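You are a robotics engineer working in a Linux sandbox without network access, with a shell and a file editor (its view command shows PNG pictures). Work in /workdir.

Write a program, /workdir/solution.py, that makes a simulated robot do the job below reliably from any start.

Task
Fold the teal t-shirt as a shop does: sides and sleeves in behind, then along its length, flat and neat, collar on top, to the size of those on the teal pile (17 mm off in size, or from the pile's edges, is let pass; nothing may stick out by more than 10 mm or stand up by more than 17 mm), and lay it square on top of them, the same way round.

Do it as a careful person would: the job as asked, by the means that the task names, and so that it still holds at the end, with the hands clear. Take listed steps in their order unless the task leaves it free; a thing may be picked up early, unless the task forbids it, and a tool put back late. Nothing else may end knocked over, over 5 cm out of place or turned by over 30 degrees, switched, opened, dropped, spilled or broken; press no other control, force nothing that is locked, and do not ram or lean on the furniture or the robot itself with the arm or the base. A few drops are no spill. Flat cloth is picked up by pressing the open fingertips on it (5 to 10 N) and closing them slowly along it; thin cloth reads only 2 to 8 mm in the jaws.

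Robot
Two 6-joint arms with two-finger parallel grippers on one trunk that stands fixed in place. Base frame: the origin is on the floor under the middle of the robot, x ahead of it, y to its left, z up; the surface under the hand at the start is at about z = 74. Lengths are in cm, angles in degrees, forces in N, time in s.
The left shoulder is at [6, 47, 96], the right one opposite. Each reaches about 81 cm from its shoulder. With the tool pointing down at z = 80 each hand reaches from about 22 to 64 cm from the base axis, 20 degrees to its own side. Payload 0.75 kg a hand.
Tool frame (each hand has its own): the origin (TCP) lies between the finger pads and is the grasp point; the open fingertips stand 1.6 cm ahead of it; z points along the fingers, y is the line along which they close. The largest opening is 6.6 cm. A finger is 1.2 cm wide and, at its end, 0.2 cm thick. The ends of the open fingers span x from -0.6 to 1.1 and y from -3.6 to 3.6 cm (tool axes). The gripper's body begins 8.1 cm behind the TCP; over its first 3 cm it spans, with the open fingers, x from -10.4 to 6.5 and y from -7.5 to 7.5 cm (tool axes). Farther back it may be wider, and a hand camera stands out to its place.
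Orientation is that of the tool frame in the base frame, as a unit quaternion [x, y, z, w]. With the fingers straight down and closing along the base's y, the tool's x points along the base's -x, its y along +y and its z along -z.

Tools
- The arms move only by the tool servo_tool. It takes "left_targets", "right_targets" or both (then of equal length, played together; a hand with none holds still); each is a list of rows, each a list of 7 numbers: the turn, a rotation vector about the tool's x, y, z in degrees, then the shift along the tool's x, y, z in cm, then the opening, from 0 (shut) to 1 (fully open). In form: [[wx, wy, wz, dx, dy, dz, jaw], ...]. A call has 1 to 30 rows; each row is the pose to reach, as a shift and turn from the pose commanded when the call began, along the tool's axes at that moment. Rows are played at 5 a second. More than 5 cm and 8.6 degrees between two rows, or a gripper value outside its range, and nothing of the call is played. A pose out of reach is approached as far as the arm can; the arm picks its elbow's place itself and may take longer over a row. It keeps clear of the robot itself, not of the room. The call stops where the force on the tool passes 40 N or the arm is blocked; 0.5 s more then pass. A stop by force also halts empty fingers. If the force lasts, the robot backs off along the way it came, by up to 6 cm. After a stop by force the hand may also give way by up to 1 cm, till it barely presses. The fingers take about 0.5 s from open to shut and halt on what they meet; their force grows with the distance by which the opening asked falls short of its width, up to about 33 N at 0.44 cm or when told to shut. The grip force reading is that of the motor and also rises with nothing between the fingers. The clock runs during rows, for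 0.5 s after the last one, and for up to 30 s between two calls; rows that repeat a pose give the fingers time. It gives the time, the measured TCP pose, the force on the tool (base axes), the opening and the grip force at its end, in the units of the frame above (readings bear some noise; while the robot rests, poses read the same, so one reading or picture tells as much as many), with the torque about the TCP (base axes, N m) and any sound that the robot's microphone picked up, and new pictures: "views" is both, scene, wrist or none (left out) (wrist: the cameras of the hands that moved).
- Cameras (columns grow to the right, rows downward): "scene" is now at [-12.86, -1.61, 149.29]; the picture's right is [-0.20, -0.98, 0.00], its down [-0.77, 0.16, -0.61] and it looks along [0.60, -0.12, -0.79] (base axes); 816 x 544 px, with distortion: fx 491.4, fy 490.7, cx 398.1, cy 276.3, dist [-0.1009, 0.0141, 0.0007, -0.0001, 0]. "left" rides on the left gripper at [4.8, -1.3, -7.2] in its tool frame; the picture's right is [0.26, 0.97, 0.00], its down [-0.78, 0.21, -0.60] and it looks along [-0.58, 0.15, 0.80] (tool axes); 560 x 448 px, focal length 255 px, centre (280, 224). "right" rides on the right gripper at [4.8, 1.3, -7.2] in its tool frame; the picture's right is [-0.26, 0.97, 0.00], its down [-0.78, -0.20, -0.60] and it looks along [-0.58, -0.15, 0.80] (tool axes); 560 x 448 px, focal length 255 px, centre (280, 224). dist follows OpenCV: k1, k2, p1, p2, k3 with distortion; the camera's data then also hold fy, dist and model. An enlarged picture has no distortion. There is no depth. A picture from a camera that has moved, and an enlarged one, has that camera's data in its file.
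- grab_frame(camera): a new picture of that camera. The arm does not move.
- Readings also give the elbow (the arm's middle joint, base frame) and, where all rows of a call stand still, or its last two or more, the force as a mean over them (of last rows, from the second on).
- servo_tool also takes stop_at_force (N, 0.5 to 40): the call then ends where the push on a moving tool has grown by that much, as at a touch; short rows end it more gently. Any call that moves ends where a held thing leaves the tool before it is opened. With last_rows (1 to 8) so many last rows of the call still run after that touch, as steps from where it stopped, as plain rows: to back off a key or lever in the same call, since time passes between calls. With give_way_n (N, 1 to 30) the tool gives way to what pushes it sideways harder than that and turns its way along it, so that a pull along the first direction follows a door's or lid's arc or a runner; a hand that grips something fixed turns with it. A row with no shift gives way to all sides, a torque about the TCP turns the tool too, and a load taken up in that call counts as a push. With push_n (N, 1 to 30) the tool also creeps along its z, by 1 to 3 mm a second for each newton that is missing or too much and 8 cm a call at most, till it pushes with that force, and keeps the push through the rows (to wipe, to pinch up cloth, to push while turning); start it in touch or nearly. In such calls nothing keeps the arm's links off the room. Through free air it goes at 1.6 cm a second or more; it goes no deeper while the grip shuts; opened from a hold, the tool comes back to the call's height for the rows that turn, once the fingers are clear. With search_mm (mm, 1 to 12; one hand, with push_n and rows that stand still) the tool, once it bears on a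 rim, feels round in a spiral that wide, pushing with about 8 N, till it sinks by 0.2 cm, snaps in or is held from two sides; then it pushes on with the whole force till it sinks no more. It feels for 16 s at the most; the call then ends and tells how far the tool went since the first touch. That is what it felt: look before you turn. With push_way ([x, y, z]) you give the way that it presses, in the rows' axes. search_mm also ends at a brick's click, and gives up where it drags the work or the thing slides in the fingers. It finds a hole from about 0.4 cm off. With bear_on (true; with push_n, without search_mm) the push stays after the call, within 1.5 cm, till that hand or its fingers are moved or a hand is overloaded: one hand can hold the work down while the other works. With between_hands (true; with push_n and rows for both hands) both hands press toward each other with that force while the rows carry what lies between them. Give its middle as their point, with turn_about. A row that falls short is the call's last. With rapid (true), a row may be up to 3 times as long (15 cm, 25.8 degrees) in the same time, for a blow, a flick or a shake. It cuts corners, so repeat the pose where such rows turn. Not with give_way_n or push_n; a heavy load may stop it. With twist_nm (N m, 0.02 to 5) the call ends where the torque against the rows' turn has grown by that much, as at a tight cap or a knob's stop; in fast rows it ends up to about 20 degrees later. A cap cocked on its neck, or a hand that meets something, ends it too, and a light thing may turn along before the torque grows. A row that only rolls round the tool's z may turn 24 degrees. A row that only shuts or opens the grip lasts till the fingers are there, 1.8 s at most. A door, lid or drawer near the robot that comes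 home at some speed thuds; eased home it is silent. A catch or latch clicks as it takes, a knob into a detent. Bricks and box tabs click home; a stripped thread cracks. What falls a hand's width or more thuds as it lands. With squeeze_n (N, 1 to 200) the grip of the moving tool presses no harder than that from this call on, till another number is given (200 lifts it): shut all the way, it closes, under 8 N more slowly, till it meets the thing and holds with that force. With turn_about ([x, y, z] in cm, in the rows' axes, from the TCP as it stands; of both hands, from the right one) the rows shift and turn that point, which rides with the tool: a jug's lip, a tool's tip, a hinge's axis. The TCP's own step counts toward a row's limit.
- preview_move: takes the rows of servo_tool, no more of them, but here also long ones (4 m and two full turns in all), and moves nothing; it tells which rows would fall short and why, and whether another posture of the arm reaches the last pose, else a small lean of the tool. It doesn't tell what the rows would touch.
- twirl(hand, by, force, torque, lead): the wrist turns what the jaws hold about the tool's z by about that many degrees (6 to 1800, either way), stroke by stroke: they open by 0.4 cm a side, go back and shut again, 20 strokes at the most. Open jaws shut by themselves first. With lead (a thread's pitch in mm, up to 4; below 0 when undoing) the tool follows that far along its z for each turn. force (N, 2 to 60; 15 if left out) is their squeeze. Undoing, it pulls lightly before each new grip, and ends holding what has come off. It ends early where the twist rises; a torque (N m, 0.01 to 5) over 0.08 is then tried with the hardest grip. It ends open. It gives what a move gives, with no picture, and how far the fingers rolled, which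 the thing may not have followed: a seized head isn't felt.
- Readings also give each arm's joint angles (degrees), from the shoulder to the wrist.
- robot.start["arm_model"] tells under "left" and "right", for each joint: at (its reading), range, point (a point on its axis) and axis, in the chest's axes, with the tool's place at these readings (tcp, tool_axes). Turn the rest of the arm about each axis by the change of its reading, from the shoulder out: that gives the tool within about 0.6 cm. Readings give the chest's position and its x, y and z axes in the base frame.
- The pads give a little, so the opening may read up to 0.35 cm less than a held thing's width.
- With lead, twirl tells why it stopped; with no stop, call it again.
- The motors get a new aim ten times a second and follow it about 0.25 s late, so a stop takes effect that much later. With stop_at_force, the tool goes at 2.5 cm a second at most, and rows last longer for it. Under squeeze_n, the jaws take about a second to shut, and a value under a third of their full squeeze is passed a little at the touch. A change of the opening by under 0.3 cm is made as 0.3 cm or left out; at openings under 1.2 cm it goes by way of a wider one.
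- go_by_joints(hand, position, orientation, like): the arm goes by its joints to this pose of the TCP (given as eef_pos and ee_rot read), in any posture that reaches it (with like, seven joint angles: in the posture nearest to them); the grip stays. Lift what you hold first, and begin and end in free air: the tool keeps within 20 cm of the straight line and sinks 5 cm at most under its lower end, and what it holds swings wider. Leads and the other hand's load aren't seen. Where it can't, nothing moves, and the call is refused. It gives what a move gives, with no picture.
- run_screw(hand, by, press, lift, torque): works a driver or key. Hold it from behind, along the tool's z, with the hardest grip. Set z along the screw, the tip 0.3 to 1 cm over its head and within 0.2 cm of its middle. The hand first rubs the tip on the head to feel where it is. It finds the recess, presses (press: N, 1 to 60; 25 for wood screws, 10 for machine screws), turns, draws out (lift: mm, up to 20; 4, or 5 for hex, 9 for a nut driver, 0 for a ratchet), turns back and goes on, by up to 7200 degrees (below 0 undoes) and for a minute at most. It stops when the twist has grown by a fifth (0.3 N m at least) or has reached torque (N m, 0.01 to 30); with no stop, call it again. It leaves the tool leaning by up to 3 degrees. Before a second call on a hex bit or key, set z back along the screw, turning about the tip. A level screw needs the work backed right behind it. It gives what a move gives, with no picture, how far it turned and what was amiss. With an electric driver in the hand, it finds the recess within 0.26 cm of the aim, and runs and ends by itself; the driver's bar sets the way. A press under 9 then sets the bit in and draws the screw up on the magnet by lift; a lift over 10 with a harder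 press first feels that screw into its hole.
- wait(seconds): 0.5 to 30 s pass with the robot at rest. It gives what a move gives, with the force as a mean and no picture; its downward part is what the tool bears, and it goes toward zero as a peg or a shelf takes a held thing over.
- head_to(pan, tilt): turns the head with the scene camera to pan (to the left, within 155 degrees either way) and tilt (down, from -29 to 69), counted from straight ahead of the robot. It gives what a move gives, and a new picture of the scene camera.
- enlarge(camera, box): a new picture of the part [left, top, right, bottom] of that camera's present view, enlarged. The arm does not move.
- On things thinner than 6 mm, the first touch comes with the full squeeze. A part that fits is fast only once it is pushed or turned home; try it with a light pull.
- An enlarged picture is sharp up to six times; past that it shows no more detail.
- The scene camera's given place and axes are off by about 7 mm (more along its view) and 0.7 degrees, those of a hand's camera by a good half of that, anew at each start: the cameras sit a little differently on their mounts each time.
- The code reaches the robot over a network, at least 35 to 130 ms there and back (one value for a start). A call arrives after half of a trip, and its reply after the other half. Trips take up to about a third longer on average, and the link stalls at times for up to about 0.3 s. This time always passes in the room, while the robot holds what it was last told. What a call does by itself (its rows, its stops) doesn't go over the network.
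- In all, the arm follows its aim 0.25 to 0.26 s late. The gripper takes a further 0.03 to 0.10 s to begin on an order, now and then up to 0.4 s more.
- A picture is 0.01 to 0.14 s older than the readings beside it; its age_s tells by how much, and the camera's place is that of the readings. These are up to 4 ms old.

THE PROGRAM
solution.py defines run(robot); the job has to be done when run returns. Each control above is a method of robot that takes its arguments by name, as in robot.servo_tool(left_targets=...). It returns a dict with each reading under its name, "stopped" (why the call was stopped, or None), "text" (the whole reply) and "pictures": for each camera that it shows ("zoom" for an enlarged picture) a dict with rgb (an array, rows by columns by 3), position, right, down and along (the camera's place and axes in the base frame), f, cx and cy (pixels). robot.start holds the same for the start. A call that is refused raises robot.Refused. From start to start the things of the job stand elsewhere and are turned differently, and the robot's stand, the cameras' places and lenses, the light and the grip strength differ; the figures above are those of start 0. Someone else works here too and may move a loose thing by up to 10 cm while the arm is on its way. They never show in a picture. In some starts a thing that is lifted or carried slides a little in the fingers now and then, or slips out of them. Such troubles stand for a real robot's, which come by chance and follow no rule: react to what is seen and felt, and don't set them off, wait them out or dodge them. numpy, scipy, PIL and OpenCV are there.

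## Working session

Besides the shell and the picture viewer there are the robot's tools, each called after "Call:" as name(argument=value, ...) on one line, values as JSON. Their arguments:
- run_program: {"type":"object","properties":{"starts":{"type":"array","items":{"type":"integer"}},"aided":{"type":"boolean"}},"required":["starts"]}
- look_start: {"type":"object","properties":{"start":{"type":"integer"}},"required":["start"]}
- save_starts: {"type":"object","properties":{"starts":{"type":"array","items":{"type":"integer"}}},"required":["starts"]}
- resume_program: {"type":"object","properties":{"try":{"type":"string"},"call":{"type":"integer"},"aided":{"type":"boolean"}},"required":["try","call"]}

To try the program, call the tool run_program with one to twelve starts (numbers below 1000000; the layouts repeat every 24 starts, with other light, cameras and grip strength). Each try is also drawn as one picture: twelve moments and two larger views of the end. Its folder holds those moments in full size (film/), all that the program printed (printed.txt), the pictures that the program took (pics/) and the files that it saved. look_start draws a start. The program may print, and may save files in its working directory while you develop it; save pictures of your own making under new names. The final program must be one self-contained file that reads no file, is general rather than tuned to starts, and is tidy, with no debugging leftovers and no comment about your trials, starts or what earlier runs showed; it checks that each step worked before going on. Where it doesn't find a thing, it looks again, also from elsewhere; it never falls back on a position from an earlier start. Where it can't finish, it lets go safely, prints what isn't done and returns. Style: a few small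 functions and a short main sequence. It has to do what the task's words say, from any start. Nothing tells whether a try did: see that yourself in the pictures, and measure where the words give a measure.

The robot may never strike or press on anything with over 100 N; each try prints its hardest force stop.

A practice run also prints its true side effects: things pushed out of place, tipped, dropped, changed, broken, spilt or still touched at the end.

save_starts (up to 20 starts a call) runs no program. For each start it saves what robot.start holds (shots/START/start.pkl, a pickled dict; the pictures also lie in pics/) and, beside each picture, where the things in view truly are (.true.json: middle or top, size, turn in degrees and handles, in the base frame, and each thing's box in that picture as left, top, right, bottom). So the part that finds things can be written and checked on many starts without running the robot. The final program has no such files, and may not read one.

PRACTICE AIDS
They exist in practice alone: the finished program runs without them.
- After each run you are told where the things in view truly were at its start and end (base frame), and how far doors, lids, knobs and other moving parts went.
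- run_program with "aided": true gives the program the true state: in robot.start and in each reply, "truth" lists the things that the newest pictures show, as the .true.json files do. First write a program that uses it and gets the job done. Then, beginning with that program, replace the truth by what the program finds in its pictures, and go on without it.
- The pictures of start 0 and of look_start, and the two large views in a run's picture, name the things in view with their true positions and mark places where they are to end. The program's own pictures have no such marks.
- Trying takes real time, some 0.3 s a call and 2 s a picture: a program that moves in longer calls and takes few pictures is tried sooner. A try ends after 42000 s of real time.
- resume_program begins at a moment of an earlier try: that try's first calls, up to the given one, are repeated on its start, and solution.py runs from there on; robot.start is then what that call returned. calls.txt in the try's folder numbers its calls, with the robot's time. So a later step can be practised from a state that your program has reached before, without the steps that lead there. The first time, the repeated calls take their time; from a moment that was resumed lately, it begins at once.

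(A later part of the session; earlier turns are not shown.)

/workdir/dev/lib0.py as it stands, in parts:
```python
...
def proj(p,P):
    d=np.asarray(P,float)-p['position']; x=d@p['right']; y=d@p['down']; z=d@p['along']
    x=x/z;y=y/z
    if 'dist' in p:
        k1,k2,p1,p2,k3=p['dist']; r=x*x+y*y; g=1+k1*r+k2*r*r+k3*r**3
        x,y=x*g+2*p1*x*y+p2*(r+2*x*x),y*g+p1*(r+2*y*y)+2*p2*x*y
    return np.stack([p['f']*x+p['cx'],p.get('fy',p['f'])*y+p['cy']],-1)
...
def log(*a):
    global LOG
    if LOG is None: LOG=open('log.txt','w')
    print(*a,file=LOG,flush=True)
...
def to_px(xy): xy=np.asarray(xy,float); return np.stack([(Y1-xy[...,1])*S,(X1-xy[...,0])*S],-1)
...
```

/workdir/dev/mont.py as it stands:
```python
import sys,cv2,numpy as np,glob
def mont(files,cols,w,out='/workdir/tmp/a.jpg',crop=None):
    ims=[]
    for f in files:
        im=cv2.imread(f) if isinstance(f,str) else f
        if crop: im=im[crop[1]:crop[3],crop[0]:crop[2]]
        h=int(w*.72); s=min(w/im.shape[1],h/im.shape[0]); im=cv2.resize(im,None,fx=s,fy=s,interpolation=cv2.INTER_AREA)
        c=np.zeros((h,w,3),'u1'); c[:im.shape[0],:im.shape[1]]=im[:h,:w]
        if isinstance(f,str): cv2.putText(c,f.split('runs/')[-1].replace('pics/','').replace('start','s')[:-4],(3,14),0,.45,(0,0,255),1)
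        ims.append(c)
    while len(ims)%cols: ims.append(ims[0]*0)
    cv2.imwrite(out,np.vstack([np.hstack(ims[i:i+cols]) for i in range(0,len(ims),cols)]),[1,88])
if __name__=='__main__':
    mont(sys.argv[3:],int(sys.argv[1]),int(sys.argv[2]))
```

Call:
run_program(starts=[0,1,2,3,4,5,7,8,10,11,16,17], aided=true)

```text
start 0: the program ran to its end; ended at 122 s after 72 calls; force stops 0; side effects: none; picture: runs/006_start0/film.png
truly, at the start (base frame, cm): teal t-shirt middle [38.5, -2.7, 76.2], its own corners (two of the hem, then the upper outer ends) [[32.9, -3.0, 74.3], [39.1, -2.3, 74.2], [39.3, -9.7, 74.1], [38.6, 9.6, 74.1]], the middle of its top edge [44.0, -1.1, 74.2], 22% lying open; folded teal t-shirt middle [39.9, -35.2, 77.1], turned -103.0 degrees; folded teal t-shirt middle [40.9, -35.3, 75.0], turned -106.0 degrees
truly, at the end (base frame, cm): teal t-shirt middle [51.0, 32.7, 75.4], its own corners (two of the hem, then the upper outer ends) [[48.5, 27.8, 76.4], [33.1, 24.8, 74.3], [45.8, 18.9, 74.1], [66.4, 52.7, 74.1]], the middle of its top edge [52.6, 40.1, 74.4], 43% lying open; brown carton right bottom flap middle [22.7, 85.0, 74.5], turned to -0.0 degrees (shut 90.0, open 0.0); brown carton back bottom flap middle [22.3, 88.0, 75.1], turned to 0.0 degrees (shut 90.0, open 0.0); brown carton right wall middle [31.5, 85.0, 74.5], turned to 2.0 degrees (shut 90.0, open 0.0); brown carton back wall middle [31.5, 88.0, 75.1], turned to 178.0 degrees (shut 90.0, open 0.0)
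truly, parts that move: brown carton right bottom flap turns from 90 (shut) to 0 (open) degrees: -0 at the start, -0 to -0 on the way, -0 at the end; brown carton back bottom flap turns from 90 (shut) to 0 (open) degrees: 0 at the start, 0 to 0 on the way, 0 at the end; brown carton right wall turns from 90 (shut) to 0 (open) degrees: 2 at the start, 2 to 2 on the way, 2 at the end; brown carton back wall turns from 90 (shut) to 0 (open) degrees: 178 at the start, 178 to 178 on the way, 178 at the end; brown carton back top flap turns from 90 (shut) to 0 (open) degrees: 0 at the start, 0 to 0 on the way, 0 at the end

start 1: the program ran to its end; ended at 122 s after 69 calls; force stops 0; side effects: none; picture: runs/006_start1/film.png
truly, at the start (base frame, cm): teal t-shirt middle [40.1, -4.4, 76.2], its own corners (two of the hem, then the upper outer ends) [[34.5, -4.5, 74.3], [40.7, -4.0, 74.2], [40.6, -11.4, 74.1], [40.6, 7.9, 74.2]], the middle of its top edge [45.7, -3.0, 74.2], 22% lying open; folded teal t-shirt middle [39.6, -25.3, 77.1], turned -83.0 degrees; folded teal t-shirt middle [40.7, -24.3, 75.0], turned -86.0 degrees
truly, at the end (base frame, cm): teal t-shirt middle [50.2, 32.4, 75.2], its own corners (two of the hem, then the upper outer ends) [[70.0, 53.2, 74.2], [53.4, 32.1, 75.1], [33.2, 16.6, 74.5], [52.4, 31.2, 74.1]], the middle of its top edge [37.3, 25.4, 74.2], 37% lying open; brown carton right bottom flap middle [22.8, 90.0, 74.5], turned to -0.0 degrees (shut 90.0, open 0.0); brown carton right wall middle [31.5, 90.0, 74.5], turned to 2.0 degrees (shut 90.0, open 0.0); brown carton back bottom flap middle [22.4, 93.0, 75.1], turned to 0.0 degrees (shut 90.0, open 0.0)
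truly, parts that move: brown carton right bottom flap turns from 90 (shut) to 0 (open) degrees: -0 at the start, -0 to -0 on the way, -0 at the end; brown carton right wall turns from 90 (shut) to 0 (open) degrees: 2 at the start, 2 to 2 on the way, 2 at the end; brown carton back bottom flap turns from 90 (shut) to 0 (open) degrees: 0 at the start, 0 to 0 on the way, 0 at the end

start 2: the program ran to its end; ended at 120 s after 69 calls; force stops 0; side effects: none; picture: runs/006_start2/film.png
truly, at the start (base frame, cm): teal t-shirt middle [42.7, 12.5, 76.2], its own corners (two of the hem, then the upper outer ends) [[37.2, 12.4, 74.3], [43.4, 12.9, 74.2], [43.3, 5.5, 74.1], [43.3, 24.8, 74.2]], the middle of its top edge [48.4, 13.9, 74.2], 22% lying open; folded teal t-shirt middle [39.5, -22.3, 77.1], turned -96.0 degrees; folded teal t-shirt middle [40.5, -22.6, 75.0], turned -99.0 degrees
truly, at the end (base frame, cm): teal t-shirt middle [54.0, 35.6, 75.1], its own corners (two of the hem, then the upper outer ends) [[67.5, 50.2, 76.3], [65.4, 54.7, 74.2], [47.1, 28.7, 74.1], [48.2, 20.3, 75.4]], the middle of its top edge [47.1, 18.4, 74.2], 42% lying open; glass tube vase middle [-8.5, -65.5, 79.8], turned -180.0 degrees

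start 3: the program ran to its end; ended at 135 s after 72 calls; force stops 0; side effects: none; picture: runs/006_start3/film.png
truly, at the start (base frame, cm): teal t-shirt middle [47.7, -2.3, 76.2], its own corners (two of the hem, then the upper outer ends) [[43.9, -6.3, 74.3], [47.9, -1.6, 74.2], [53.1, -6.8, 74.1], [39.4, 6.7, 74.1]], the middle of its top edge [50.7, 2.7, 74.2], 22% lying open; folded teal t-shirt middle [48.8, -43.0, 77.1], turned -111.0 degrees; folded teal t-shirt middle [49.7, -42.6, 75.0], turned -114.0 degrees
truly, at the end (base frame, cm): teal t-shirt middle [54.9, 41.3, 75.8], its own corners (two of the hem, then the upper outer ends) [[59.7, 34.0, 74.2], [69.8, 52.5, 75.0], [68.1, 49.4, 74.1], [39.6, 28.5, 74.1]], the middle of its top edge [55.9, 36.8, 74.2], 32% lying open; brown carton right bottom flap middle [27.8, 85.0, 74.5], turned to -0.0 degrees (shut 90.0, open 0.0); brown carton back bottom flap middle [27.4, 88.0, 75.1], turned to 0.0 degrees (shut 90.0, open 0.0); brown carton right wall middle [36.5, 85.0, 74.5], turned to 2.0 degrees (shut 90.0, open 0.0); brown carton back wall middle [36.5, 88.0, 75.1], turned to 178.0 degrees (shut 90.0, open 0.0)
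truly, parts that move: brown carton right wall turns from 90 (shut) to 0 (open) degrees: 2 at the start, 2 to 2 on the way, 2 at the end; brown carton right bottom flap turns from 90 (shut) to 0 (open) degrees: -0 at the start, -0 to -0 on the way, -0 at the end; brown carton back bottom flap turns from 90 (shut) to 0 (open) degrees: 0 at the start, 0 to 0 on the way, 0 at the end; brown carton back wall turns from 90 (shut) to 0 (open) degrees: 178 at the start, 178 to 178 on the way, 178 at the end; brown carton back top flap turns from 90 (shut) to 0 (open) degrees: 0 at the start, 0 to 0 on the way, 0 at the end

start 4: the program ran to its end; ended at 136 s after 72 calls; force stops 0; side effects: none; picture: runs/006_start4/film.png
truly, at the start (base frame, cm): teal t-shirt middle [42.5, -2.5, 76.2], its own corners (two of the hem, then the upper outer ends) [[37.7, -5.3, 74.3], [42.8, -1.9, 74.2], [46.4, -8.3, 74.1], [36.9, 8.5, 74.1]], the middle of its top edge [46.7, 1.5, 74.2], 22% lying open; folded teal t-shirt middle [46.4, -31.4, 77.1], turned -89.0 degrees; folded teal t-shirt middle [47.4, -31.0, 75.0], turned -91.0 degrees
truly, at the end (base frame, cm): teal t-shirt middle [51.0, 35.6, 75.4], its own corners (two of the hem, then the upper outer ends) [[34.8, 15.2, 74.2], [45.0, 26.3, 74.2], [64.2, 46.0, 74.1], [45.1, 35.1, 74.1]], the middle of its top edge [59.3, 48.5, 74.2], 40% lying open; brown carton right bottom flap middle [22.8, 90.0, 74.5], turned to -0.0 degrees (shut 90.0, open 0.0); brown carton right wall middle [31.5, 90.0, 74.5], turned to 2.0 degrees (shut 90.0, open 0.0); brown carton back bottom flap middle [22.4, 93.0, 75.1], turned to 0.0 degrees (shut 90.0, open 0.0)
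truly, parts that move: brown carton right bottom flap turns from 90 (shut) to 0 (open) degrees: -0 at the start, -0 to -0 on the way, -0 at the end; brown carton right wall turns from 90 (shut) to 0 (open) degrees: 2 at the start, 2 to 2 on the way, 2 at the end; brown carton back bottom flap turns from 90 (shut) to 0 (open) degrees: 0 at the start, 0 to 0 on the way, 0 at the end

start 5: the program ran to its end; ended at 119 s after 69 calls; force stops 0; side effects: none; picture: runs/006_start5/film.png
truly, at the start (base frame, cm): teal t-shirt middle [51.3, -0.4, 76.2], its own corners (two of the hem, then the upper outer ends) [[46.6, -3.4, 74.3], [51.6, 0.3, 74.2], [55.4, -6.1, 74.1], [45.4, 10.4, 74.2]], the middle of its top edge [55.4, 3.7, 74.2], 22% lying open; folded teal t-shirt middle [41.8, -29.6, 77.1], turned -113.0 degrees; folded teal t-shirt middle [42.7, -29.1, 75.0], turned -116.0 degrees
truly, at the end (base frame, cm): teal t-shirt middle [41.4, 21.2, 75.4], its own corners (two of the hem, then the upper outer ends) [[45.0, 17.5, 74.1], [49.2, 37.1, 74.2], [51.4, 41.1, 74.4], [27.7, 9.4, 74.3]], the middle of its top edge [42.0, 21.3, 74.2], 36% lying open; brown carton right bottom flap middle [27.7, 85.0, 74.5], turned to -0.0 degrees (shut 90.0, open 0.0); brown carton back bottom flap middle [27.3, 88.0, 75.1], turned to 0.0 degrees (shut 90.0, open 0.0); brown carton right wall middle [36.5, 85.0, 74.5], turned to 2.0 degrees (shut 90.0, open 0.0); brown carton back wall middle [36.5, 88.0, 75.1], turned to 178.0 degrees (shut 90.0, open 0.0)
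truly, parts that move: brown carton right bottom flap turns from 90 (shut) to 0 (open) degrees: -0 at the start, -0 to -0 on the way, -0 at the end; brown carton back bottom flap turns from 90 (shut) to 0 (open) degrees: 0 at the start, 0 to 0 on the way, 0 at the end; brown carton right wall turns from 90 (shut) to 0 (open) degrees: 2 at the start, 2 to 2 on the way, 2 at the end; brown carton back wall turns from 90 (shut) to 0 (open) degrees: 178 at the start, 178 to 178 on the way, 178 at the end; brown carton back top flap turns from 90 (shut) to 0 (open) degrees: 0 at the start, 0 to 0 on the way, 0 at the end

start 7: the program ran to its end; ended at 127 s after 72 calls; force stops 0; side effects: none; picture: runs/006_start7/film.png
truly, at the start (base frame, cm): teal t-shirt middle [45.2, -9.4, 76.2], its own corners (two of the hem, then the upper outer ends) [[40.4, -12.3, 74.3], [45.5, -8.8, 74.2], [49.2, -15.2, 74.1], [39.5, 1.5, 74.1]], the middle of its top edge [49.3, -5.4, 74.2], 22% lying open; folded teal t-shirt middle [37.0, -35.1, 77.1], turned -87.0 degrees; folded teal t-shirt middle [38.0, -34.6, 75.0], turned -90.0 degrees
truly, at the end (base frame, cm): teal t-shirt middle [51.3, 39.1, 75.4], its own corners (two of the hem, then the upper outer ends) [[40.9, 25.2, 74.2], [39.0, 23.7, 74.8], [65.0, 34.8, 74.5], [53.2, 31.9, 75.5]], the middle of its top edge [67.7, 53.0, 74.6], 38% lying open; brown carton right bottom flap middle [27.8, 85.0, 74.5], turned to -0.0 degrees (shut 90.0, open 0.0); brown carton back bottom flap middle [27.4, 88.0, 75.1], turned to 0.0 degrees (shut 90.0, open 0.0); brown carton right wall middle [36.5, 85.0, 74.5], turned to 2.0 degrees (shut 90.0, open 0.0); brown carton back wall middle [36.5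, 88.0, 75.1], turned to 178.0 degrees (shut 90.0, open 0.0)
truly, parts that move: brown carton right bottom flap turns from 90 (shut) to 0 (open) degrees: -0 at the start, -0 to -0 on the way, -0 at the end; brown carton back bottom flap turns from 90 (shut) to 0 (open) degrees: 0 at the start, 0 to 0 on the way, 0 at the end; brown carton right wall turns from 90 (shut) to 0 (open) degrees: 2 at the start, 2 to 2 on the way, 2 at the end; brown carton back wall turns from 90 (shut) to 0 (open) degrees: 178 at the start, 178 to 178 on the way, 178 at the end; brown carton back top flap turns from 90 (shut) to 0 (open) degrees: 0 at the start, 0 to 0 on the way, 0 at the end

start 8: the program ran to its end; ended at 103 s after 66 calls; force stops 1, the hardest at 52 N; side effects: none; picture: runs/006_start8/film.png
truly, at the start (base frame, cm): teal t-shirt middle [45.9, -3.7, 76.2], its own corners (two of the hem, then the upper outer ends) [[40.4, -4.2, 74.3], [46.5, -3.3, 74.2], [46.9, -10.7, 74.1], [45.7, 8.6, 74.1]], the middle of its top edge [51.4, -2.0, 74.2], 22% lying open; folded teal t-shirt middle [40.5, -30.1, 77.1], turned -108.0 degrees; folded teal t-shirt middle [41.4, -29.9, 75.0], turned -110.0 degrees
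truly, at the end (base frame, cm): teal t-shirt middle [51.8, 33.5, 75.3], its own corners (two of the hem, then the upper outer ends) [[37.6, 19.2, 74.2], [38.9, 23.4, 74.2], [56.2, 42.2, 74.1], [44.9, 36.1, 76.0]], the middle of its top edge [65.9, 51.2, 75.9], 41% lying open; brown carton right bottom flap middle [27.7, 85.0, 74.5], turned to -0.0 degrees (shut 90.0, open 0.0); brown carton back bottom flap middle [27.3, 88.0, 75.1], turned to 0.0 degrees (shut 90.0, open 0.0); brown carton right wall middle [36.5, 85.0, 74.5], turned to 2.0 degrees (shut 90.0, open 0.0); brown carton back wall middle [36.5, 88.0, 75.1], turned to 178.0 degrees (shut 90.0, open 0.0)
truly, parts that move: brown carton back bottom flap turns from 90 (shut) to 0 (open) degrees: 0 at the start, 0 to 0 on the way, 0 at the end; brown carton right wall turns from 90 (shut) to 0 (open) degrees: 2 at the start, 2 to 2 on the way, 2 at the end; brown carton back wall turns from 90 (shut) to 0 (open) degrees: 178 at the start, 178 to 178 on the way, 178 at the end; brown carton right bottom flap turns from 90 (shut) to 0 (open) degrees: -0 at the start, -0 to -0 on the way, -0 at the end; brown carton back top flap turns from 90 (shut) to 0 (open) degrees: 0 at the start, 0 to 0 on the way, 0 at the end
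STOP stopped in row 3 (left hand): the force on the tool passed its limit at 52 N (the readings are from after the stop); the commanded pose is now the measured one

start 10: the program ran to its end; ended at 108 s after 66 calls; force stops 0; side effects: none; picture: runs/006_start10/film.png
truly, at the start (base frame, cm): teal t-shirt middle [48.7, 13.7, 76.2], its own corners (two of the hem, then the upper outer ends) [[44.2, 10.4, 74.3], [49.0, 14.4, 74.2], [53.2, 8.3, 74.1], [42.0, 24.1, 74.2]], the middle of its top edge [52.5, 18.1, 74.2], 22% lying open; folded teal t-shirt middle [52.2, -20.1, 77.1], turned -104.0 degrees; folded teal t-shirt middle [53.1, -20.2, 75.0], turned -106.0 degrees
truly, at the end (base frame, cm): teal t-shirt middle [50.2, 36.0, 75.4], its own corners (two of the hem, then the upper outer ends) [[37.9, 19.5, 75.4], [51.7, 25.1, 75.2], [70.1, 51.5, 74.9], [44.2, 18.9, 74.8]], the middle of its top edge [53.5, 32.3, 74.4], 37% lying open

start 11: the program ran to its end; ended at 136 s after 72 calls; force stops 1, the hardest at 56 N; side effects: none; picture: runs/006_start11/film.png
truly, at the start (base frame, cm): teal t-shirt middle [47.8, -7.7, 76.2], its own corners (two of the hem, then the upper outer ends) [[42.4, -9.2, 74.3], [48.3, -7.2, 74.2], [50.0, -14.4, 74.1], [45.4, 4.3, 74.1]], the middle of its top edge [52.9, -5.1, 74.2], 22% lying open; folded teal t-shirt middle [39.5, -34.3, 77.1], turned -64.0 degrees; folded teal t-shirt middle [40.2, -33.8, 75.0], turned -67.0 degrees
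truly, at the end (base frame, cm): teal t-shirt middle [52.1, 34.9, 75.0], its own corners (two of the hem, then the upper outer ends) [[36.7, 14.3, 75.5], [53.4, 29.5, 74.1], [67.8, 53.5, 75.0], [46.6, 20.7, 74.1]], the middle of its top edge [46.1, 46.4, 74.2], 50% lying open; brown carton right bottom flap middle [27.8, 85.0, 74.5], turned to -0.0 degrees (shut 90.0, open 0.0); brown carton back bottom flap middle [27.4, 88.0, 75.1], turned to 0.0 degrees (shut 90.0, open 0.0); brown carton right wall middle [36.5, 85.0, 74.5], turned to 2.0 degrees (shut 90.0, open 0.0); brown carton back wall middle [36.5, 88.0, 75.1], turned to 178.0 degrees (shut 90.0, open 0.0)
truly, parts that move: brown carton right wall turns from 90 (shut) to 0 (open) degrees: 2 at the start, 2 to 2 on the way, 2 at the end; brown carton back wall turns from 90 (shut) to 0 (open) degrees: 178 at the start, 178 to 178 on the way, 178 at the end; brown carton right bottom flap turns from 90 (shut) to 0 (open) degrees: -0 at the start, -0 to -0 on the way, -0 at the end; brown carton back bottom flap turns from 90 (shut) to 0 (open) degrees: 0 at the start, 0 to 0 on the way, 0 at the end; brown carton back top flap turns from 90 (shut) to 0 (open) degrees: 0 at the start, 0 to 0 on the way, 0 at the end
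STOP stopped in row 3 (left hand): the force on the tool passed its limit at 56 N (the readings are from after the stop); the commanded pose is now the measured one

start 16: the program ran to its end; ended at 126 s after 69 calls; force stops 0; side effects: none; picture: runs/006_start16/film.png
truly, at the start (base frame, cm): teal t-shirt middle [42.4, 6.3, 76.2], its own corners (two of the hem, then the upper outer ends) [[37.3, 4.2, 74.3], [42.9, 6.8, 74.2], [45.4, -0.1, 74.1], [38.6, 18.0, 74.1]], the middle of its top edge [47.2, 9.6, 74.2], 22% lying open; folded teal t-shirt middle [40.8, -31.3, 77.1], turned -84.0 degrees; folded teal t-shirt middle [42.0, -30.4, 75.0], turned -86.0 degrees
truly, at the end (base frame, cm): teal t-shirt middle [49.7, 31.9, 75.2], its own corners (two of the hem, then the upper outer ends) [[67.3, 49.2, 75.6], [64.2, 31.9, 74.2], [39.7, 17.9, 74.1], [54.0, 25.4, 74.1]], the middle of its top edge [43.2, 17.6, 75.4], 40% lying open

start 17: the program crashed; ended at 56 s after 37 calls; force stops 0; side effects: none; picture: runs/006_start17/film.png
truly, at the start (base frame, cm): teal t-shirt middle [46.7, 12.3, 76.2], its own corners (two of the hem, then the upper outer ends) [[41.4, 10.7, 74.3], [47.2, 12.8, 74.2], [49.1, 5.7, 74.1], [44.0, 24.3, 74.1]], the middle of its top edge [51.8, 15.1, 74.2], 22% lying open; folded teal t-shirt middle [47.5, -25.6, 77.1], turned -104.0 degrees; folded teal t-shirt middle [48.5, -25.6, 75.0], turned -107.0 degrees
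truly, at the end (base frame, cm): teal t-shirt middle [35.3, 8.3, 76.1], its own corners (two of the hem, then the upper outer ends) [[32.6, 5.3, 74.2], [41.5, 5.2, 74.2], [50.7, 21.4, 74.2], [31.8, 13.3, 74.1]], the middle of its top edge [36.8, 15.5, 74.2], 28% lying open
solution.py:21: RuntimeWarning: invalid value encountered in arccos
  p=np.array([*xy,77.]); R=reach_ori(h,p,close); tl=np.arccos(-R[2,2]); zc=74+1.6*np.cos(tl)+1.1*np.sin(tl)
Traceback (most recent call last):
  File "solution.py", line 58, in run
    ok=pinch(b,'left',C[i]+u*(3 if across else op*3.3-.5),np.degrees(np.arctan2(u[1],u[0]))+90*across,op,mode,f'n{n}')
  File "solution.py", line 24, in pinch
    b.go(step=4.9,**{h:(p+[0,0,9],R,op)}); b.go(step=3,**{h:(p,R)}); b.show(h,tag)
    ~~~~^^^^^^^^^^^^^^^^^^^^^^^^^^^^^^^^^
  File "/workdir/dev/lib0.py", line 27, in go
    return s.play(paths,verbose,**kw)
           ~~~~~~^^^^^^^^^^^^^^^^^^^^
  File "/workdir/dev/lib0.py", line 35, in play
    s.last=s.r.servo_tool(**a,**kw)
           ~~~~~~~~~~~~~~^^^^^^^^^^
Refused: NaN is not a number from -150 to 150
```

```bash
cd /workdir; grep -h wall runs/006_start*/log.txt | awk 'NR%4==0' | tr '\n' ' '; python3 - <<'E'
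import cv2,pickle,numpy as np,sys,glob
sys.path.insert(0,'dev')
from lib0 import *
rows=[]
for s in [0,1,2,3,4,5,7,8,10,11,16]:
    r=[]
    for n in range(1,5):
        im=cv2.imread(f'runs/006_start{s}/top_{n}.png'); t=pickle.load(open(f'runs/006_start{s}/top_{n}.pkl','rb'))
        for k,q in enumerate(t['own_corners']+[t['neck']]):
            cv2.circle(im,tuple(to_px(q[:2]).astype(int).tolist()),6,[(0,0,255),(0,160,255),(255,0,0),(255,0,255),(0,255,255)][k],-1)
        im=cv2.resize(im[120:690,50:720],None,fx=.45,fy=.45,interpolation=cv2.INTER_AREA); cv2.putText(im,f'{s}/{n}',(200,20),0,.6,(0,0,255),2); r.append(im)
    rows+=r
while len(rows)%6: rows.append(rows[0]*0)
cv2.imwrite('tmp/a.jpg',np.vstack([np.hstack(rows[i:i+6]) for i in range(0,len(rows),6)]))
E
cat runs/006_start0/log.txt | cut -c1-150 | head -30
```

```text
wall 1840.8701481819153 True wall 1805.3487384319305 True wall 1261.0099620819092 False wall 2137.0739653110504 True wall 1870.9802742004395 True wall 1278.1740565299988 True wall 1496.7996635437012 True wall 1601.0058705806732 True wall 1611.684460401535 True wall 1747.9961242675781 True wall 757.9414291381836 False 0 area 322.49 {'name': 'teal t-shirt', 'centre': [38.5, -2.7, 76.2], 'corners': [[27.5, -0.2, 75.5], [35.3, -11.7, 75.6], [49.5, -3.7, 75.0], [37.6, 1
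across True
n0 pinch [30.7 -1.5] tilt 0.0 close 61 62.0 op 0.7 Zb zc 75.6
n0 l t=35.1 cmd [30.7 -1.5 77.2] at [31.09 -1.92 78.29] F [1.0, -1.9, 1.4] T [0.1, 0.01, -0.04] open 4.67 0.1 
n0 l t=36.0 cmd [30.7 -1.5 74.2] at [31.19 -2.16 76.07] F [-1.6, 3.6, 11.1] T [0.11, 0.05, -0.01] open 4.66 0.1 
n0 l t=38.4 cmd [30.7 -1.5 74.2] at [31.16 -2.35 76.1 ] F [-1.7, 4.4, 11.1] T [-0.05, -0.04, 0.01] open 0.38 32.6 
n0 l t=39.6 cmd [30.7 -1.5 81.2] at [30.52 -1.03 79.31] F [-0.2, 1.1, -3.1] T [-0.12, -0.08, -0.01] open 0.37 33.4 
up l t=44.7 cmd [ 62.  48. 131.] at [ 61.83  48.53 130.77] F [-7.9, -0.3, -7.3] T [0.04, -0.1, -0.02] open 0.35 32.8 
laid l t=49.3 cmd [27.  2. 78.] at [27.25  2.31 78.51] F [-2.3, 4.5, 1.2] T [-0.05, -0.07, 0.03] open 0.35 32.5 
wall 651.2114653587341 True
1 area 506.78999999999996 {'name': 'teal t-shirt', 'centre': [40.8, 16.2, 75.5], 'corners': [[24.5, 6.3, 75.1], [26.8, -1.9, 74.8], [56.4, 24.8, 77.1]
across False
n1 pinch [56.4 25.2] tilt 0.0 close -142 37.0 op 1.0 Pa zc 75.6
n1 l t=59.4 cmd [56.4 25.2 77.2] at [56.58 24.93 77.93] F [1.5, -0.6, 1.1] T [0.04, 0.07, -0.02] open 6.59 0.0 
n1 l t=60.5 cmd [56.4 25.2 77.2] at [56.54 24.9  77.  ] F [0.9, -0.5, 1.8] T [0.07, 0.14, -0.03] open 6.59 0.1 
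n1 l t=61.9 cmd [56.4 25.2 77.2] at [56.46 24.88 76.89] F [-5.7, 2.5, 1.2] T [-0.09, -0.12, 0.02] open 0.22 33.0 
n1 l t=63.1 cmd [56.5 24.9 83.9] at [55.77 25.18 81.17] F [-0.5, 0.1, -2.3] T [-0.08, -0.11, -0.02] open 0.22 33.3 
up l t=67.5 cmd [ 30.   8. 131.] at [ 29.82   7.62 130.16] F [-1.5, 4.4, -6.8] T [-0.1, -0.04, 0.01] open 0.22 33.3 
laid l t=72.1 cmd [66. 52. 78.] at [65.44 51.68 77.59] F [-9.0, -0.9, 1.1] T [-0.01, -0.09, -0.07] open 0.22 33.0 
wall 1101.1178719997406 True
2 area 535.6800000000001 {'name': 'teal t-shirt', 'centre': [52.7, 36.0, 75.5], 'corners': [[32.3, 22.8, 74.6], [37.9, 22.3, 75.1], [67.5, 49.7, 74.7]
across False
n2 pinch [34.2 23.5] tilt 0.0 close 34 35.0 op 0.7 Zb zc 75.6
n2 l t=81.2 cmd [34.2 23.5 77.2] at [34.34 23.22 77.26] F [1.1, -0.9, 2.2] T [0.04, 0.11, 0.02] open 4.77 0.1 
n2 l t=82.7 cmd [34.2 23.5 75.6] at [34.4  23.29 75.89] F [1.0, -0.3, 7.8] T [0.24, 0.02, 0.01] open 4.46 0.1 
n2 l t=85.1 cmd [34.2 23.5 75.6] at [34.6  23.3  75.87] F [3.0, -1.4, 11.5] T [0.12, 0.1, -0.01] open 0.43 32.6 
n2 l t=86.3 cmd [34.2 23.5 82.6] at [33.71 24.   81.18] F [-0.6, 1.1, -3.0] T [-0.07, -0.13, -0.01] open 0.42 33.4 
up l t=90.6 cmd [ 62.  48. 131.] at [ 61.82  47.93 130.63] F [-1.9, -0.3, -2.2] T [0.05, 0.12, -0.05] open 0.42 32.8 
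laid l t=95.2 cmd [27.  2. 78.] at [27.09  2.45 77.95] F [-1.7, 4.6, 2.0] T [-0.11, -0.1, 0.03] open 0.42 32.9 
wall 1496.142909526825 True
```

View /workdir/tmp/a.jpg

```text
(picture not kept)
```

```bash
cd /workdir; python3 - <<'E'
import re,glob
for s in [0,1,2,3,4,5,7,8,10,11,16,17]:
    L=open(f'runs/006_start{s}/log.txt').read().split('\n')
    for i,l in enumerate(L):
        if ' pinch ' in l and i+4<len(L):
            m=re.search(r'tilt (\S+) .* op (\S+) (\S+) zc (\S+)',l); zc=float(m[4])
            def f(x):
                g=re.search(r't=(\S+) cmd \[(.*?)\] at \[(.*?)\] F \[(.*?)\].*open (\S+) (\S+)',x); return float(g[1]),float(g[2].split()[2]),float(g[3].split()[2]),float(g[4].split(',')[2]),float(g[5]),float(g[6])
            a=[f(x) for x in L[i+1:i+5]]
            print(s,l[:2],'X' if 'True' in L[i-1] else '-',m[1],m[2],m[3],'lag %.1f'%(a[0][2]-a[0][1]),'z %.2f F %.0f'%(a[1][2]-zc,a[1][3]),'| dt %.1f z %.2f F %.0f op %.2f g %.0f'%(a[2][0]-a[1][0],a[2][2]-zc,a[2][3],a[2][4],a[2][5]),'| %.2f'%a[3][4], L[i+5][-30:] if 'STOP' in L[i+5] or 'STOP' in L[i+6] else '')
E
python3 - <<'E'
import cv2,pickle,numpy as np,sys
sys.path.insert(0,'/workdir/dev')
from lib0 import *
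from mont import mont
ims=[]
for s in [0,5,10]:
    for (p,R),z in pickle.load(open(f'/workdir/runs/006_start{s}/cal.pkl','rb')):
        im=z['rgb'][...,::-1].copy()
        for y in(-3.4,3.4):
            cv2.circle(im,tuple(proj(z,p+R@[0,y,1.6]).astype(int).tolist()),5,(0,0,255),-1)
        ims.append(im[150:500,200:640])
mont(ims,6,300)
E
```

```text
0 n0 X 0.0 0.7 Zb lag 1.1 z 0.47 F 11 | dt 2.4 z 0.50 F 11 op 0.38 g 33 | 0.37 
0 n1 - 0.0 1.0 Pa lag 0.7 z 1.40 F 2 | dt 1.4 z 1.29 F 1 op 0.22 g 33 | 0.22 
0 n2 - 0.0 0.7 Zb lag 0.1 z 0.29 F 8 | dt 2.4 z 0.27 F 12 op 0.43 g 33 | 0.42 
0 n3 - 0.0 0.7 Zb lag 0.1 z 0.16 F 6 | dt 2.0 z 0.16 F 9 op 0.30 g 26 | 0.30 
1 n0 X 0.0 1.0 Zc lag 0.9 z 0.29 F 12 | dt 2.4 z 0.36 F 15 op 0.78 g 18 | 0.72 
1 n1 X 0.0 0.7 Zc lag 0.6 z 0.16 F 8 | dt 2.6 z 0.16 F 7 op 0.35 g 26 | 0.35 
1 n2 X 0.0 0.7 Pa lag 0.8 z 1.38 F 1 | dt 1.2 z 1.32 F 2 op 0.00 g 19 | 0.00 
1 n3 X 0.0 0.7 Zb lag 0.4 z 0.17 F 12 | dt 5.8 z 0.17 F 14 op 0.57 g 4 | 0.53 
2 n0 - 0.0 0.7 Pa lag 0.8 z 1.43 F 2 | dt 1.7 z 1.37 F 3 op 0.00 g 26 | 0.00 
2 n1 - 0.0 1.0 Pa lag 0.0 z 0.79 F 3 | dt 1.6 z 0.62 F 2 op 0.30 g 33 | 0.30 
2 n2 X 0.0 0.7 Zc lag 0.3 z 0.26 F 11 | dt 2.5 z 0.23 F 12 op 0.46 g 33 | 0.46 
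2 n3 - 0.0 1.0 Za lag 0.1 z 0.24 F 8 | dt 1.8 z 0.33 F 11 op 0.38 g 33 | 0.38 
3 n0 - 0.0 0.7 Pa lag 0.9 z 1.57 F 2 | dt 1.6 z 1.42 F 2 op 0.22 g 33 | 0.22 
3 n1 X 0.0 1.0 Zb lag 0.3 z 0.27 F 14 | dt 2.4 z 0.22 F 10 op 0.39 g 31 | 0.39 
3 n2 X 0.0 1.0 Pb lag 0.3 z 1.10 F 2 | dt 5.8 z 0.88 F 2 op 0.36 g 5 | 0.35 
3 n3 X 0.0 1.0 Zc lag 0.2 z 0.43 F 12 | dt 7.5 z 0.38 F 13 op 0.81 g 6 | 0.76 
4 n0 - 0.0 0.7 Zc lag 0.8 z 0.65 F 12 | dt 3.0 z 0.67 F 11 op 0.29 g 33 | 0.29 
4 n1 - 0.0 0.7 Za lag 0.6 z 0.30 F 9 | dt 1.2 z 0.28 F 6 op 0.25 g 33 | 0.25 
4 n2 X 0.0 1.0 Pb lag 0.7 z 1.38 F 2 | dt 5.9 z 1.16 F 1 op 0.32 g 11 | 0.32 
4 n3 X 0.0 0.7 Zc lag 0.2 z 0.29 F 11 | dt 7.3 z 0.23 F 9 op 0.36 g 14 | 0.32 
5 n0 X 0.0 0.7 Za lag 0.7 z -0.06 F 10 | dt 5.8 z -0.03 F 8 op 0.40 g 4 | 0.32 
5 n1 X 0.0 0.7 Za lag 0.5 z 0.03 F 11 | dt 5.8 z 0.04 F 8 op 0.54 g 3 | 0.29 
5 n2 X 0.0 1.0 Pb lag 0.8 z 1.70 F 2 | dt 1.4 z 1.55 F 2 op 0.22 g 23 | 0.22 
5 n3 - 0.0 1.0 Pa lag 0.2 z 0.89 F 2 | dt 1.3 z 0.74 F 2 op 0.00 g 18 | 0.00 
7 n0 - 5.0 0.7 Zc lag 1.2 z 0.90 F 16 | dt 2.6 z 0.82 F 15 op 0.22 g 29 | 0.20 
7 n1 X 0.0 0.7 Za lag -1.3 z 0.33 F 15 | dt 1.4 z 0.28 F 14 op 0.48 g 30 | 0.46 
7 n2 - 0.0 1.0 Zc lag -1.1 z 0.49 F 18 | dt 3.0 z 0.53 F 20 op 0.42 g 28 | 0.40 
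7 n3 X 0.0 1.0 Pc lag -1.4 z 0.20 F 9 | dt 3.2 z 0.21 F 9 op 0.51 g 24 | 0.48 
8 n0 X 2.0 0.7 Pa lag 1.0 z 1.63 F 3 | dt 2.0 z 1.33 F 2 op 0.17 g 31 | 0.17 
8 n1 - 0.0 0.7 Zc lag -0.0 z 0.32 F -2 | dt 1.8 z 0.20 F -3 op 0.00 g 26 | 0.00 
8 n2 X 0.0 1.0 Pb lag 0.9 z 1.45 F 1 | dt 1.4 z 1.30 F 2 op 0.00 g 26 | 0.00 
8 n3 X 0.0 1.0 Pa lag 0.4 z 1.02 F 2 | dt 2.2 z 0.83 F 2 op 0.20 g 33 | 0.20 
10 n0 - 0.0 0.7 Za lag 0.8 z 0.41 F 10 | dt 1.2 z 0.40 F 11 op 0.34 g 22 | 0.30 
10 n1 X 0.0 1.0 Za lag 0.8 z 0.06 F 10 | dt 5.8 z 0.10 F 15 op 0.74 g 4 | 0.46 
10 n2 - 0.0 1.0 Pb lag 0.7 z 1.41 F 2 | dt 1.4 z 1.34 F 2 op 0.00 g 16 | 0.00 
10 n3 - 0.0 0.7 Pb lag 0.2 z 1.03 F 3 | dt 1.4 z 0.96 F 2 op 0.00 g 17 | 0.00 
11 n0 - 10.0 1.0 Pc lag 0.9 z 1.66 F 2 | dt 2.0 z 1.28 F 3 op 0.40 g 33 | 0.40 
11 n1 X 0.0 1.0 Za lag 0.0 z 0.38 F -3 | dt 2.6 z 0.46 F 0 op 0.38 g 33 | 0.38 
11 n2 X 0.0 1.0 Zb lag 0.6 z 0.04 F 10 | dt 5.8 z 0.01 F 14 op 0.55 g 7 | 0.45 
11 n3 - 0.0 1.0 Zc lag 0.6 z 0.23 F 12 | dt 7.6 z 0.21 F 10 op 0.40 g 9 | 0.38 
16 n0 X 0.0 0.7 Zc lag 0.5 z 0.46 F 11 | dt 7.1 z 0.42 F 11 op 0.75 g 4 | 0.43 
16 n1 - 0.0 1.0 Zb lag 0.9 z 0.52 F 10 | dt 5.9 z 0.32 F 8 op 0.42 g 7 | 0.40 
16 n2 - 0.0 1.0 Pa lag 0.8 z 1.59 F 2 | dt 1.7 z 1.46 F 1 op 0.00 g 22 | 0.00 
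16 n3 - 0.0 0.7 Za lag 0.2 z 0.21 F 11 | dt 1.8 z 0.25 F 13 op 0.27 g 28 | 0.26 
17 n0 X 0.0 0.7 Za lag 0.8 z 0.62 F 16 | dt 2.0 z 0.65 F 16 op 0.84 g 22 | 0.76 
```

View /workdir/tmp/a.jpg

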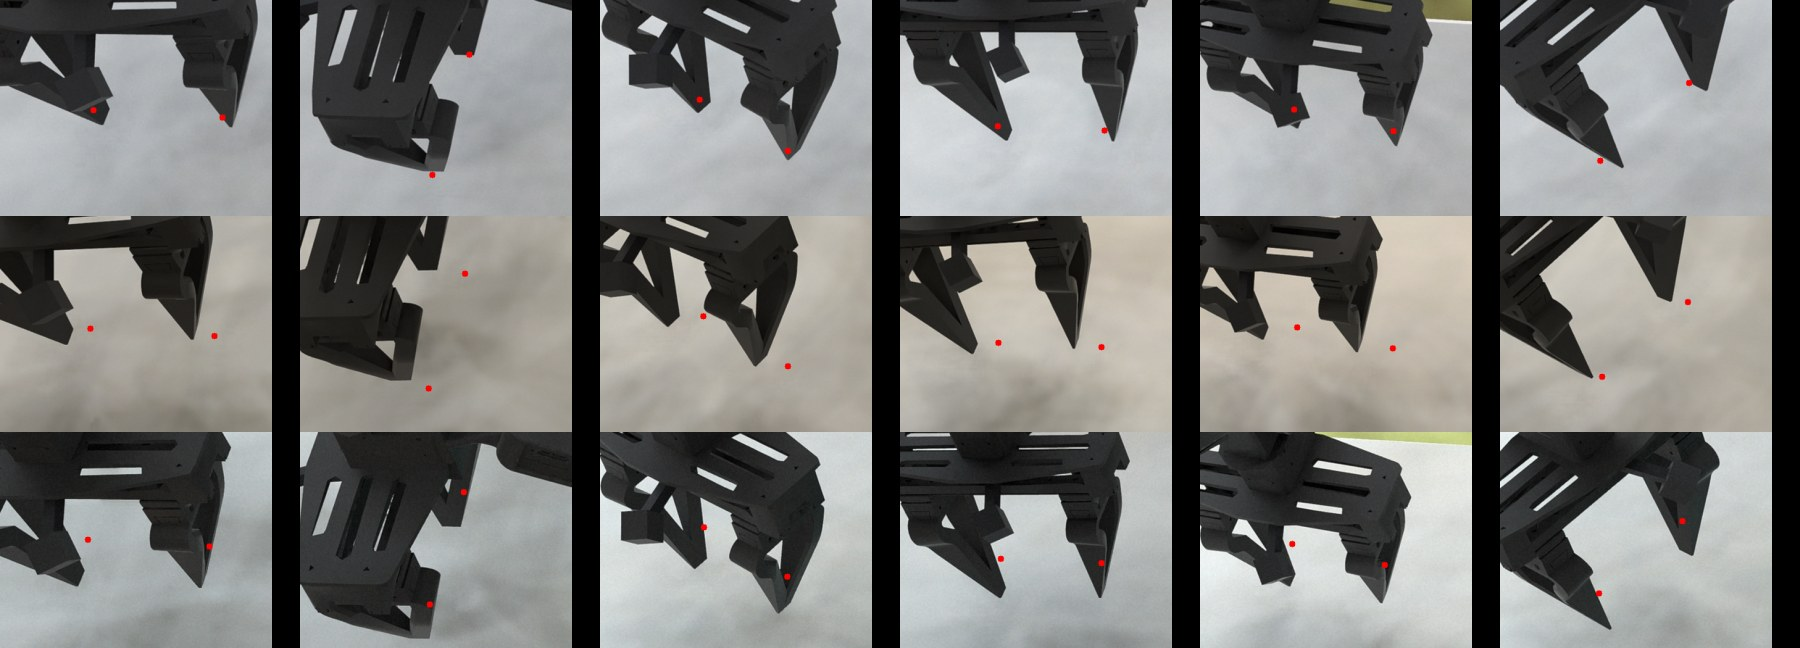

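```bash
cd /workdir; grep -v area runs/006_start7/log.txt | sed 's/ T \[.*\] open/ open/' | sed -n 2,24p | cut -c1-120; grep -B2 -A2 STOP runs/006_start8/log.txt runs/006_start11/log.txt | sed 's/ T \[.*\] open/ open/'| cut -c12-170; sed -n 1,200p runs/006_start7/calls.txt | sed -n 24,40p | tr '\n' ';'
```

```text
n0 pinch [40.1 -0.8] tilt 5.0 close -61 116.0 op 0.7 Zc zc 75.69
n0 l t=35.1 cmd [40.  -0.8 77.3] at [40.07 -1.03 78.45] F [1.5, -2.3, 1.5] open 4.6 0.1 
n0 l t=36.2 cmd [40.  -0.8 74.2] at [40.44 -1.54 76.59] F [-5.5, 8.6, 15.7] open 4.55 0.0 
n0 l t=38.8 cmd [40.  -0.8 74.2] at [40.61 -1.8  76.51] F [-1.4, 1.7, 14.6] open 0.22 28.9 
n0 l t=39.9 cmd [40.  -0.8 81.2] at [39.82 -0.64 79.15] F [6.3, -10.4, -1.7] open 0.2 29.0 
up l t=45.0 cmd [ 62.  48. 131.] at [ 61.81  48.97 128.03] F [-7.9, 0.0, -7.9] open 0.2 28.9 
laid l t=49.6 cmd [27.  2. 78.] at [27.41  1.92 76.62] F [-1.8, 4.6, 3.5] open 0.13 27.0 
wall 676.5146255493164 True
across True
n1 pinch [48.2 17.6] tilt 0.0 close -56 125.0 op 0.7 Za zc 75.6
n1 l t=60.2 cmd [48.2 17.6 77.2] at [48.26 17.26 75.94] F [-4.7, 2.4, 12.6] open 4.53 1.1 
n1 l t=61.1 cmd [48.2 17.6 76.6] at [48.41 17.17 75.93] F [-5.4, 3.6, 15.3] open 4.55 1.7 
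n1 l t=62.5 cmd [48.2 17.6 76.6] at [48.56 17.1  75.88] F [-2.4, 2.8, 13.9] open 0.48 29.5 
n1 l t=63.7 cmd [48.2 17.6 83.6] at [47.54 17.82 79.19] F [-0.3, -0.3, -2.9] open 0.46 29.3 
up l t=68.4 cmd [ 30.   8. 131.] at [ 30.28   7.73 127.43] F [-1.3, 0.3, -4.8] open 0.44 29.2 
laid l t=73.0 cmd [66. 52. 78.] at [65.78 51.48 76.21] F [-8.5, -0.9, 6.0] open 0.44 28.7 
wall 1291.7597348690033 True
across False
n2 pinch [40.2 22.2] tilt 0.0 close 34 34.0 op 1.0 Zc zc 75.6
n2 l t=83.2 cmd [40.2 22.2 77.2] at [40.63 21.77 76.14] F [-2.0, 0.3, 13.9] open 6.58 0.0 
n2 l t=84.2 cmd [40.2 22.2 76.6] at [40.8  21.65 76.09] F [-3.6, 3.4, 18.5] open 6.58 0.0 
n2 l t=87.2 cmd [40.2 22.2 76.6] at [41.17 21.6  76.13] F [-0.4, 1.0, 20.1] open 0.42 28.5 
n2 l t=88.3 cmd [40.2 22.2 83.6] at [39.7  22.31 80.31] F [4.2, -2.6, -2.9] open 0.4 28.7 
art8/log.txt-across False
art8/log.txt-n1 pinch [52.4 34. ] tilt 0.0 close -130 49.0 op 0.7 Zc zc 75.6
art8/log.txt:n1 l t=58.5 cmd [52.7 33.8 75.9] at [52.69 33.82 75.87] F [-1.1, 0.9, 3.1] open 4.79 0.1 STOP stopped in row 3 (left hand): the force on the tool 
art8/log.txt-n1 l t=59.4 cmd [52.4 34.  76.8] at [52.05 34.11 75.92] F [2.7, -0.8, -2.0] open 4.79 0.0 
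art8/log.txt-n1 l t=61.2 cmd [52.4 34.  76.8] at [51.93 34.09 75.8 ] F [2.6, 0.3, -3.3] open 0.0 25.6 

art11/log.txt-across True
art11/log.txt-n1 pinch [39.9 24. ] tilt 0.0 close -23 -24.0 op 1.0 Za zc 75.6
art11/log.txt:n1 l t=60.7 cmd [39.8 23.9 75.8] at [39.81 23.93 75.8 ] F [-0.5, 0.1, 4.4] open 6.6 0.1 STOP stopped in row 3 (left hand): the force on the tool 
art11/log.txt-n1 l t=61.7 cmd [39.9 24.  77. ] at [39.33 24.32 75.98] F [-0.3, -0.5, -3.0] open 6.6 0.1 
art11/log.txt-n1 l t=64.3 cmd [39.9 24.  77. ] at [39.38 24.33 76.06] F [0.6, -0.5, 0.2] open 0.38 32.8 
24 29.9 s enlarge;25 33.9 s servo_tool;26 35.1 s servo_tool;27 36.2 s servo_tool;28 38.8 s servo_tool;29 39.9 s servo_tool;30 41.1 s servo_tool;31 45.0 s servo_tool;32 49.6 s servo_tool;33 51.6 s servo_tool;34 55.0 s servo_tool;35 55.1 s grab_frame;36 55.1 s enlarge;37 58.5 s servo_tool;38 60.2 s servo_tool;39 61.1 s servo_tool;40 62.5 s servo_tool;
```

```bash
cd /workdir; python3 - <<'E'
import re
for s in [8,11,1,10,16]:
    print('==',s)
    out=[]
    for l in open(f'runs/006_start{s}/log.txt'):
        g=re.search(r'^(\S+) l t=(\S+) cmd \[(.*?)\] at \[(.*?)\] F \[(.*?)\].*open (\S+) (\S+)',l)
        if g:
            c=[float(v) for v in g[3].split()];a=[float(v) for v in g[4].split()]
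            out.append('%s z%.0f(%+.1f %+.1f %+.1f)F%.0f'%(g[1],c[2],a[0]-c[0],a[1]-c[1],a[2]-c[2],float(g[5].split(',')[2])))
    print('; '.join(out[:14]))
E
python3 - <<'E'
import pickle
for s in [8,11,7,0]:
    print([ (p.round(1).tolist()) for (p,R),z in pickle.load(open(f'/workdir/runs/006_start{s}/cal.pkl','rb'))])
E
```

```text
== 8
n0 z77(+0.4 -0.3 +1.0)F2; n0 z77(+0.4 -0.3 +0.1)F3; n0 z77(+0.4 -0.2 -0.2)F2; n0 z84(-0.4 +0.5 -3.0)F-3; up z131(-0.1 +0.1 -4.8)F-3; laid z78(+1.0 -0.4 -1.7)F21; n1 z76(-0.0 +0.0 -0.0)F3; n1 z77(-0.4 +0.1 -0.9)F-2; n1 z77(-0.5 +0.1 -1.0)F-3; n1 z84(-0.6 +0.2 -1.5)F-2; n2 z77(+0.3 +0.1 +0.9)F2; n2 z77(+0.2 +0.0 -0.2)F1; n2 z77(+0.1 +0.1 -0.3)F2; n2 z84(-0.6 +0.1 -2.0)F-3
== 11
n0 z77(+0.2 -0.3 +0.9)F2; n0 z77(+0.3 -0.3 +0.0)F2; n0 z77(+0.2 -0.3 -0.4)F3; n0 z84(-0.5 +0.8 -2.8)F-3; up z131(-0.5 +0.1 -5.2)F-4; laid z78(+1.2 -0.6 -1.5)F25; n1 z76(+0.0 +0.0 +0.0)F4; n1 z77(-0.6 +0.3 -1.0)F-3; n1 z77(-0.5 +0.3 -0.9)F0; n1 z84(-0.5 +0.3 -1.4)F-2; up z131(-0.1 +0.1 +0.0)F-9; laid z78(-0.2 -0.5 -0.2)F0; n2 z77(+0.2 -0.1 +0.6)F2; n2 z75(+0.2 -0.1 +0.7)F10
== 1
n0 z77(+0.1 -0.4 +0.9)F2; n0 z74(+0.2 -0.4 +1.4)F12; n0 z74(+0.2 -0.8 +1.5)F15; n0 z82(-0.4 +0.3 -2.0)F-3; up z131(+0.2 -0.1 -0.5)F-7; laid z78(+0.2 -0.0 +0.6)F1; n1 z77(-0.0 -0.4 +0.6)F2; n1 z75(-0.0 -0.5 +1.0)F8; n1 z75(+0.1 -0.6 +1.0)F7; n1 z82(-0.7 -0.1 -1.8)F-4; up z131(-0.2 +0.6 +0.1)F-1; laid z78(-0.3 -0.9 -0.3)F0; n2 z77(+0.4 -0.1 +0.8)F2; n2 z77(+0.4 -0.1 -0.2)F1
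== 10
n0 z77(+0.4 -0.4 +0.8)F2; n0 z75(+0.6 -0.5 +1.3)F10; n0 z75(+0.7 -0.6 +1.3)F11; n0 z82(-0.3 +0.2 -1.5)F-3; up z131(-0.1 +0.2 -0.3)F-8; laid z78(+0.3 +0.2 +0.4)F2; n1 z77(+0.5 -0.3 +0.8)F2; n1 z75(+0.6 -0.3 +0.8)F10; n1 z75(+0.8 -0.5 +0.8)F15; n1 z82(-0.7 -0.0 -1.0)F-4; up z131(-0.4 +0.5 +0.3)F-8; laid z78(-0.0 -0.8 -0.2)F1; n2 z77(+0.1 -0.2 +0.7)F2; n2 z77(+0.0 -0.2 -0.2)F2
== 16
n0 z77(+0.5 -0.1 +0.5)F1; n0 z75(+0.7 -0.3 +1.1)F11; n0 z75(+0.8 -0.4 +1.0)F11; n0 z82(-0.1 +0.8 -2.1)F-3; up z131(-0.5 -0.0 -0.3)F-6; laid z78(+0.2 +0.7 +0.4)F1; n1 z77(+0.4 -0.1 +0.9)F1; n1 z74(+0.6 -0.2 +1.6)F10; n1 z74(+0.6 -0.4 +1.4)F8; n1 z82(-0.6 +0.2 -1.9)F-2; up z131(-0.3 +0.0 +0.1)F-10; laid z78(-0.1 -0.8 +0.0)F2; n2 z77(+0.6 -0.4 +0.8)F4; n2 z77(+0.5 -0.4 -0.0)F2
[[30.3, 44.6, 77.9], [30.5, 29.5, 78.2], [48.2, 35.7, 78.1], [62.0, 47.5, 77.9], [68.1, 31.7, 78.3], [48.2, 35.6, 78.1]]
[[30.3, 44.6, 77.7], [30.3, 29.7, 78.0], [48.3, 35.6, 78.3], [62.3, 47.6, 77.8], [68.0, 31.7, 78.0], [48.3, 35.6, 78.1]]
[[30.2, 44.6, 77.7], [30.4, 29.5, 78.1], [48.1, 35.7, 77.9], [61.8, 47.4, 77.3], [68.0, 31.7, 77.8], [48.3, 35.5, 78.1]]
[[30.5, 44.4, 77.9], [30.4, 29.4, 78.1], [48.1, 35.8, 78.0], [62.1, 47.4, 77.8], [68.0, 31.7, 78.2], [48.2, 35.6, 78.2]]
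```

```bash
cd /workdir; python3 - <<'E'
import cv2,pickle,numpy as np,sys,json,glob
sys.path.insert(0,'/workdir/dev')
from lib0 import *
from mont import mont
def load(f):
    p={k:(np.array(v) if isinstance(v,list) else v) for k,v in json.load(open(f[:-4]+'.json')).items()}; p['rgb']=cv2.imread(f); return p
ims=[]
for f in ['runs/005_start24/pics/016_left.png','runs/005_start72/pics/016_left.png']:
    p=load(f); im=p['rgb'].copy()
    for z,c in ((74,(0,0,255)),(78,(0,255,0)),(83,(255,0,0))):
        x=-13+(22+13)*(149.3-z)/(149.3-74)
        for y in np.arange(-60,40,1.):
            if (np.array([x,y,z])-p['position'])@p['along']>3: cv2.circle(im,tuple(proj(p,[x,y,z]).astype(int).tolist()),2,c,-1)
    ims.append(im)
for s in (0,10):
    im=cv2.imread(f'runs/006_start{s}/top_0.png'); ims.append(im[200:700,450:1100])
mont(ims,2,640)
E
```

```text
(no output)
```

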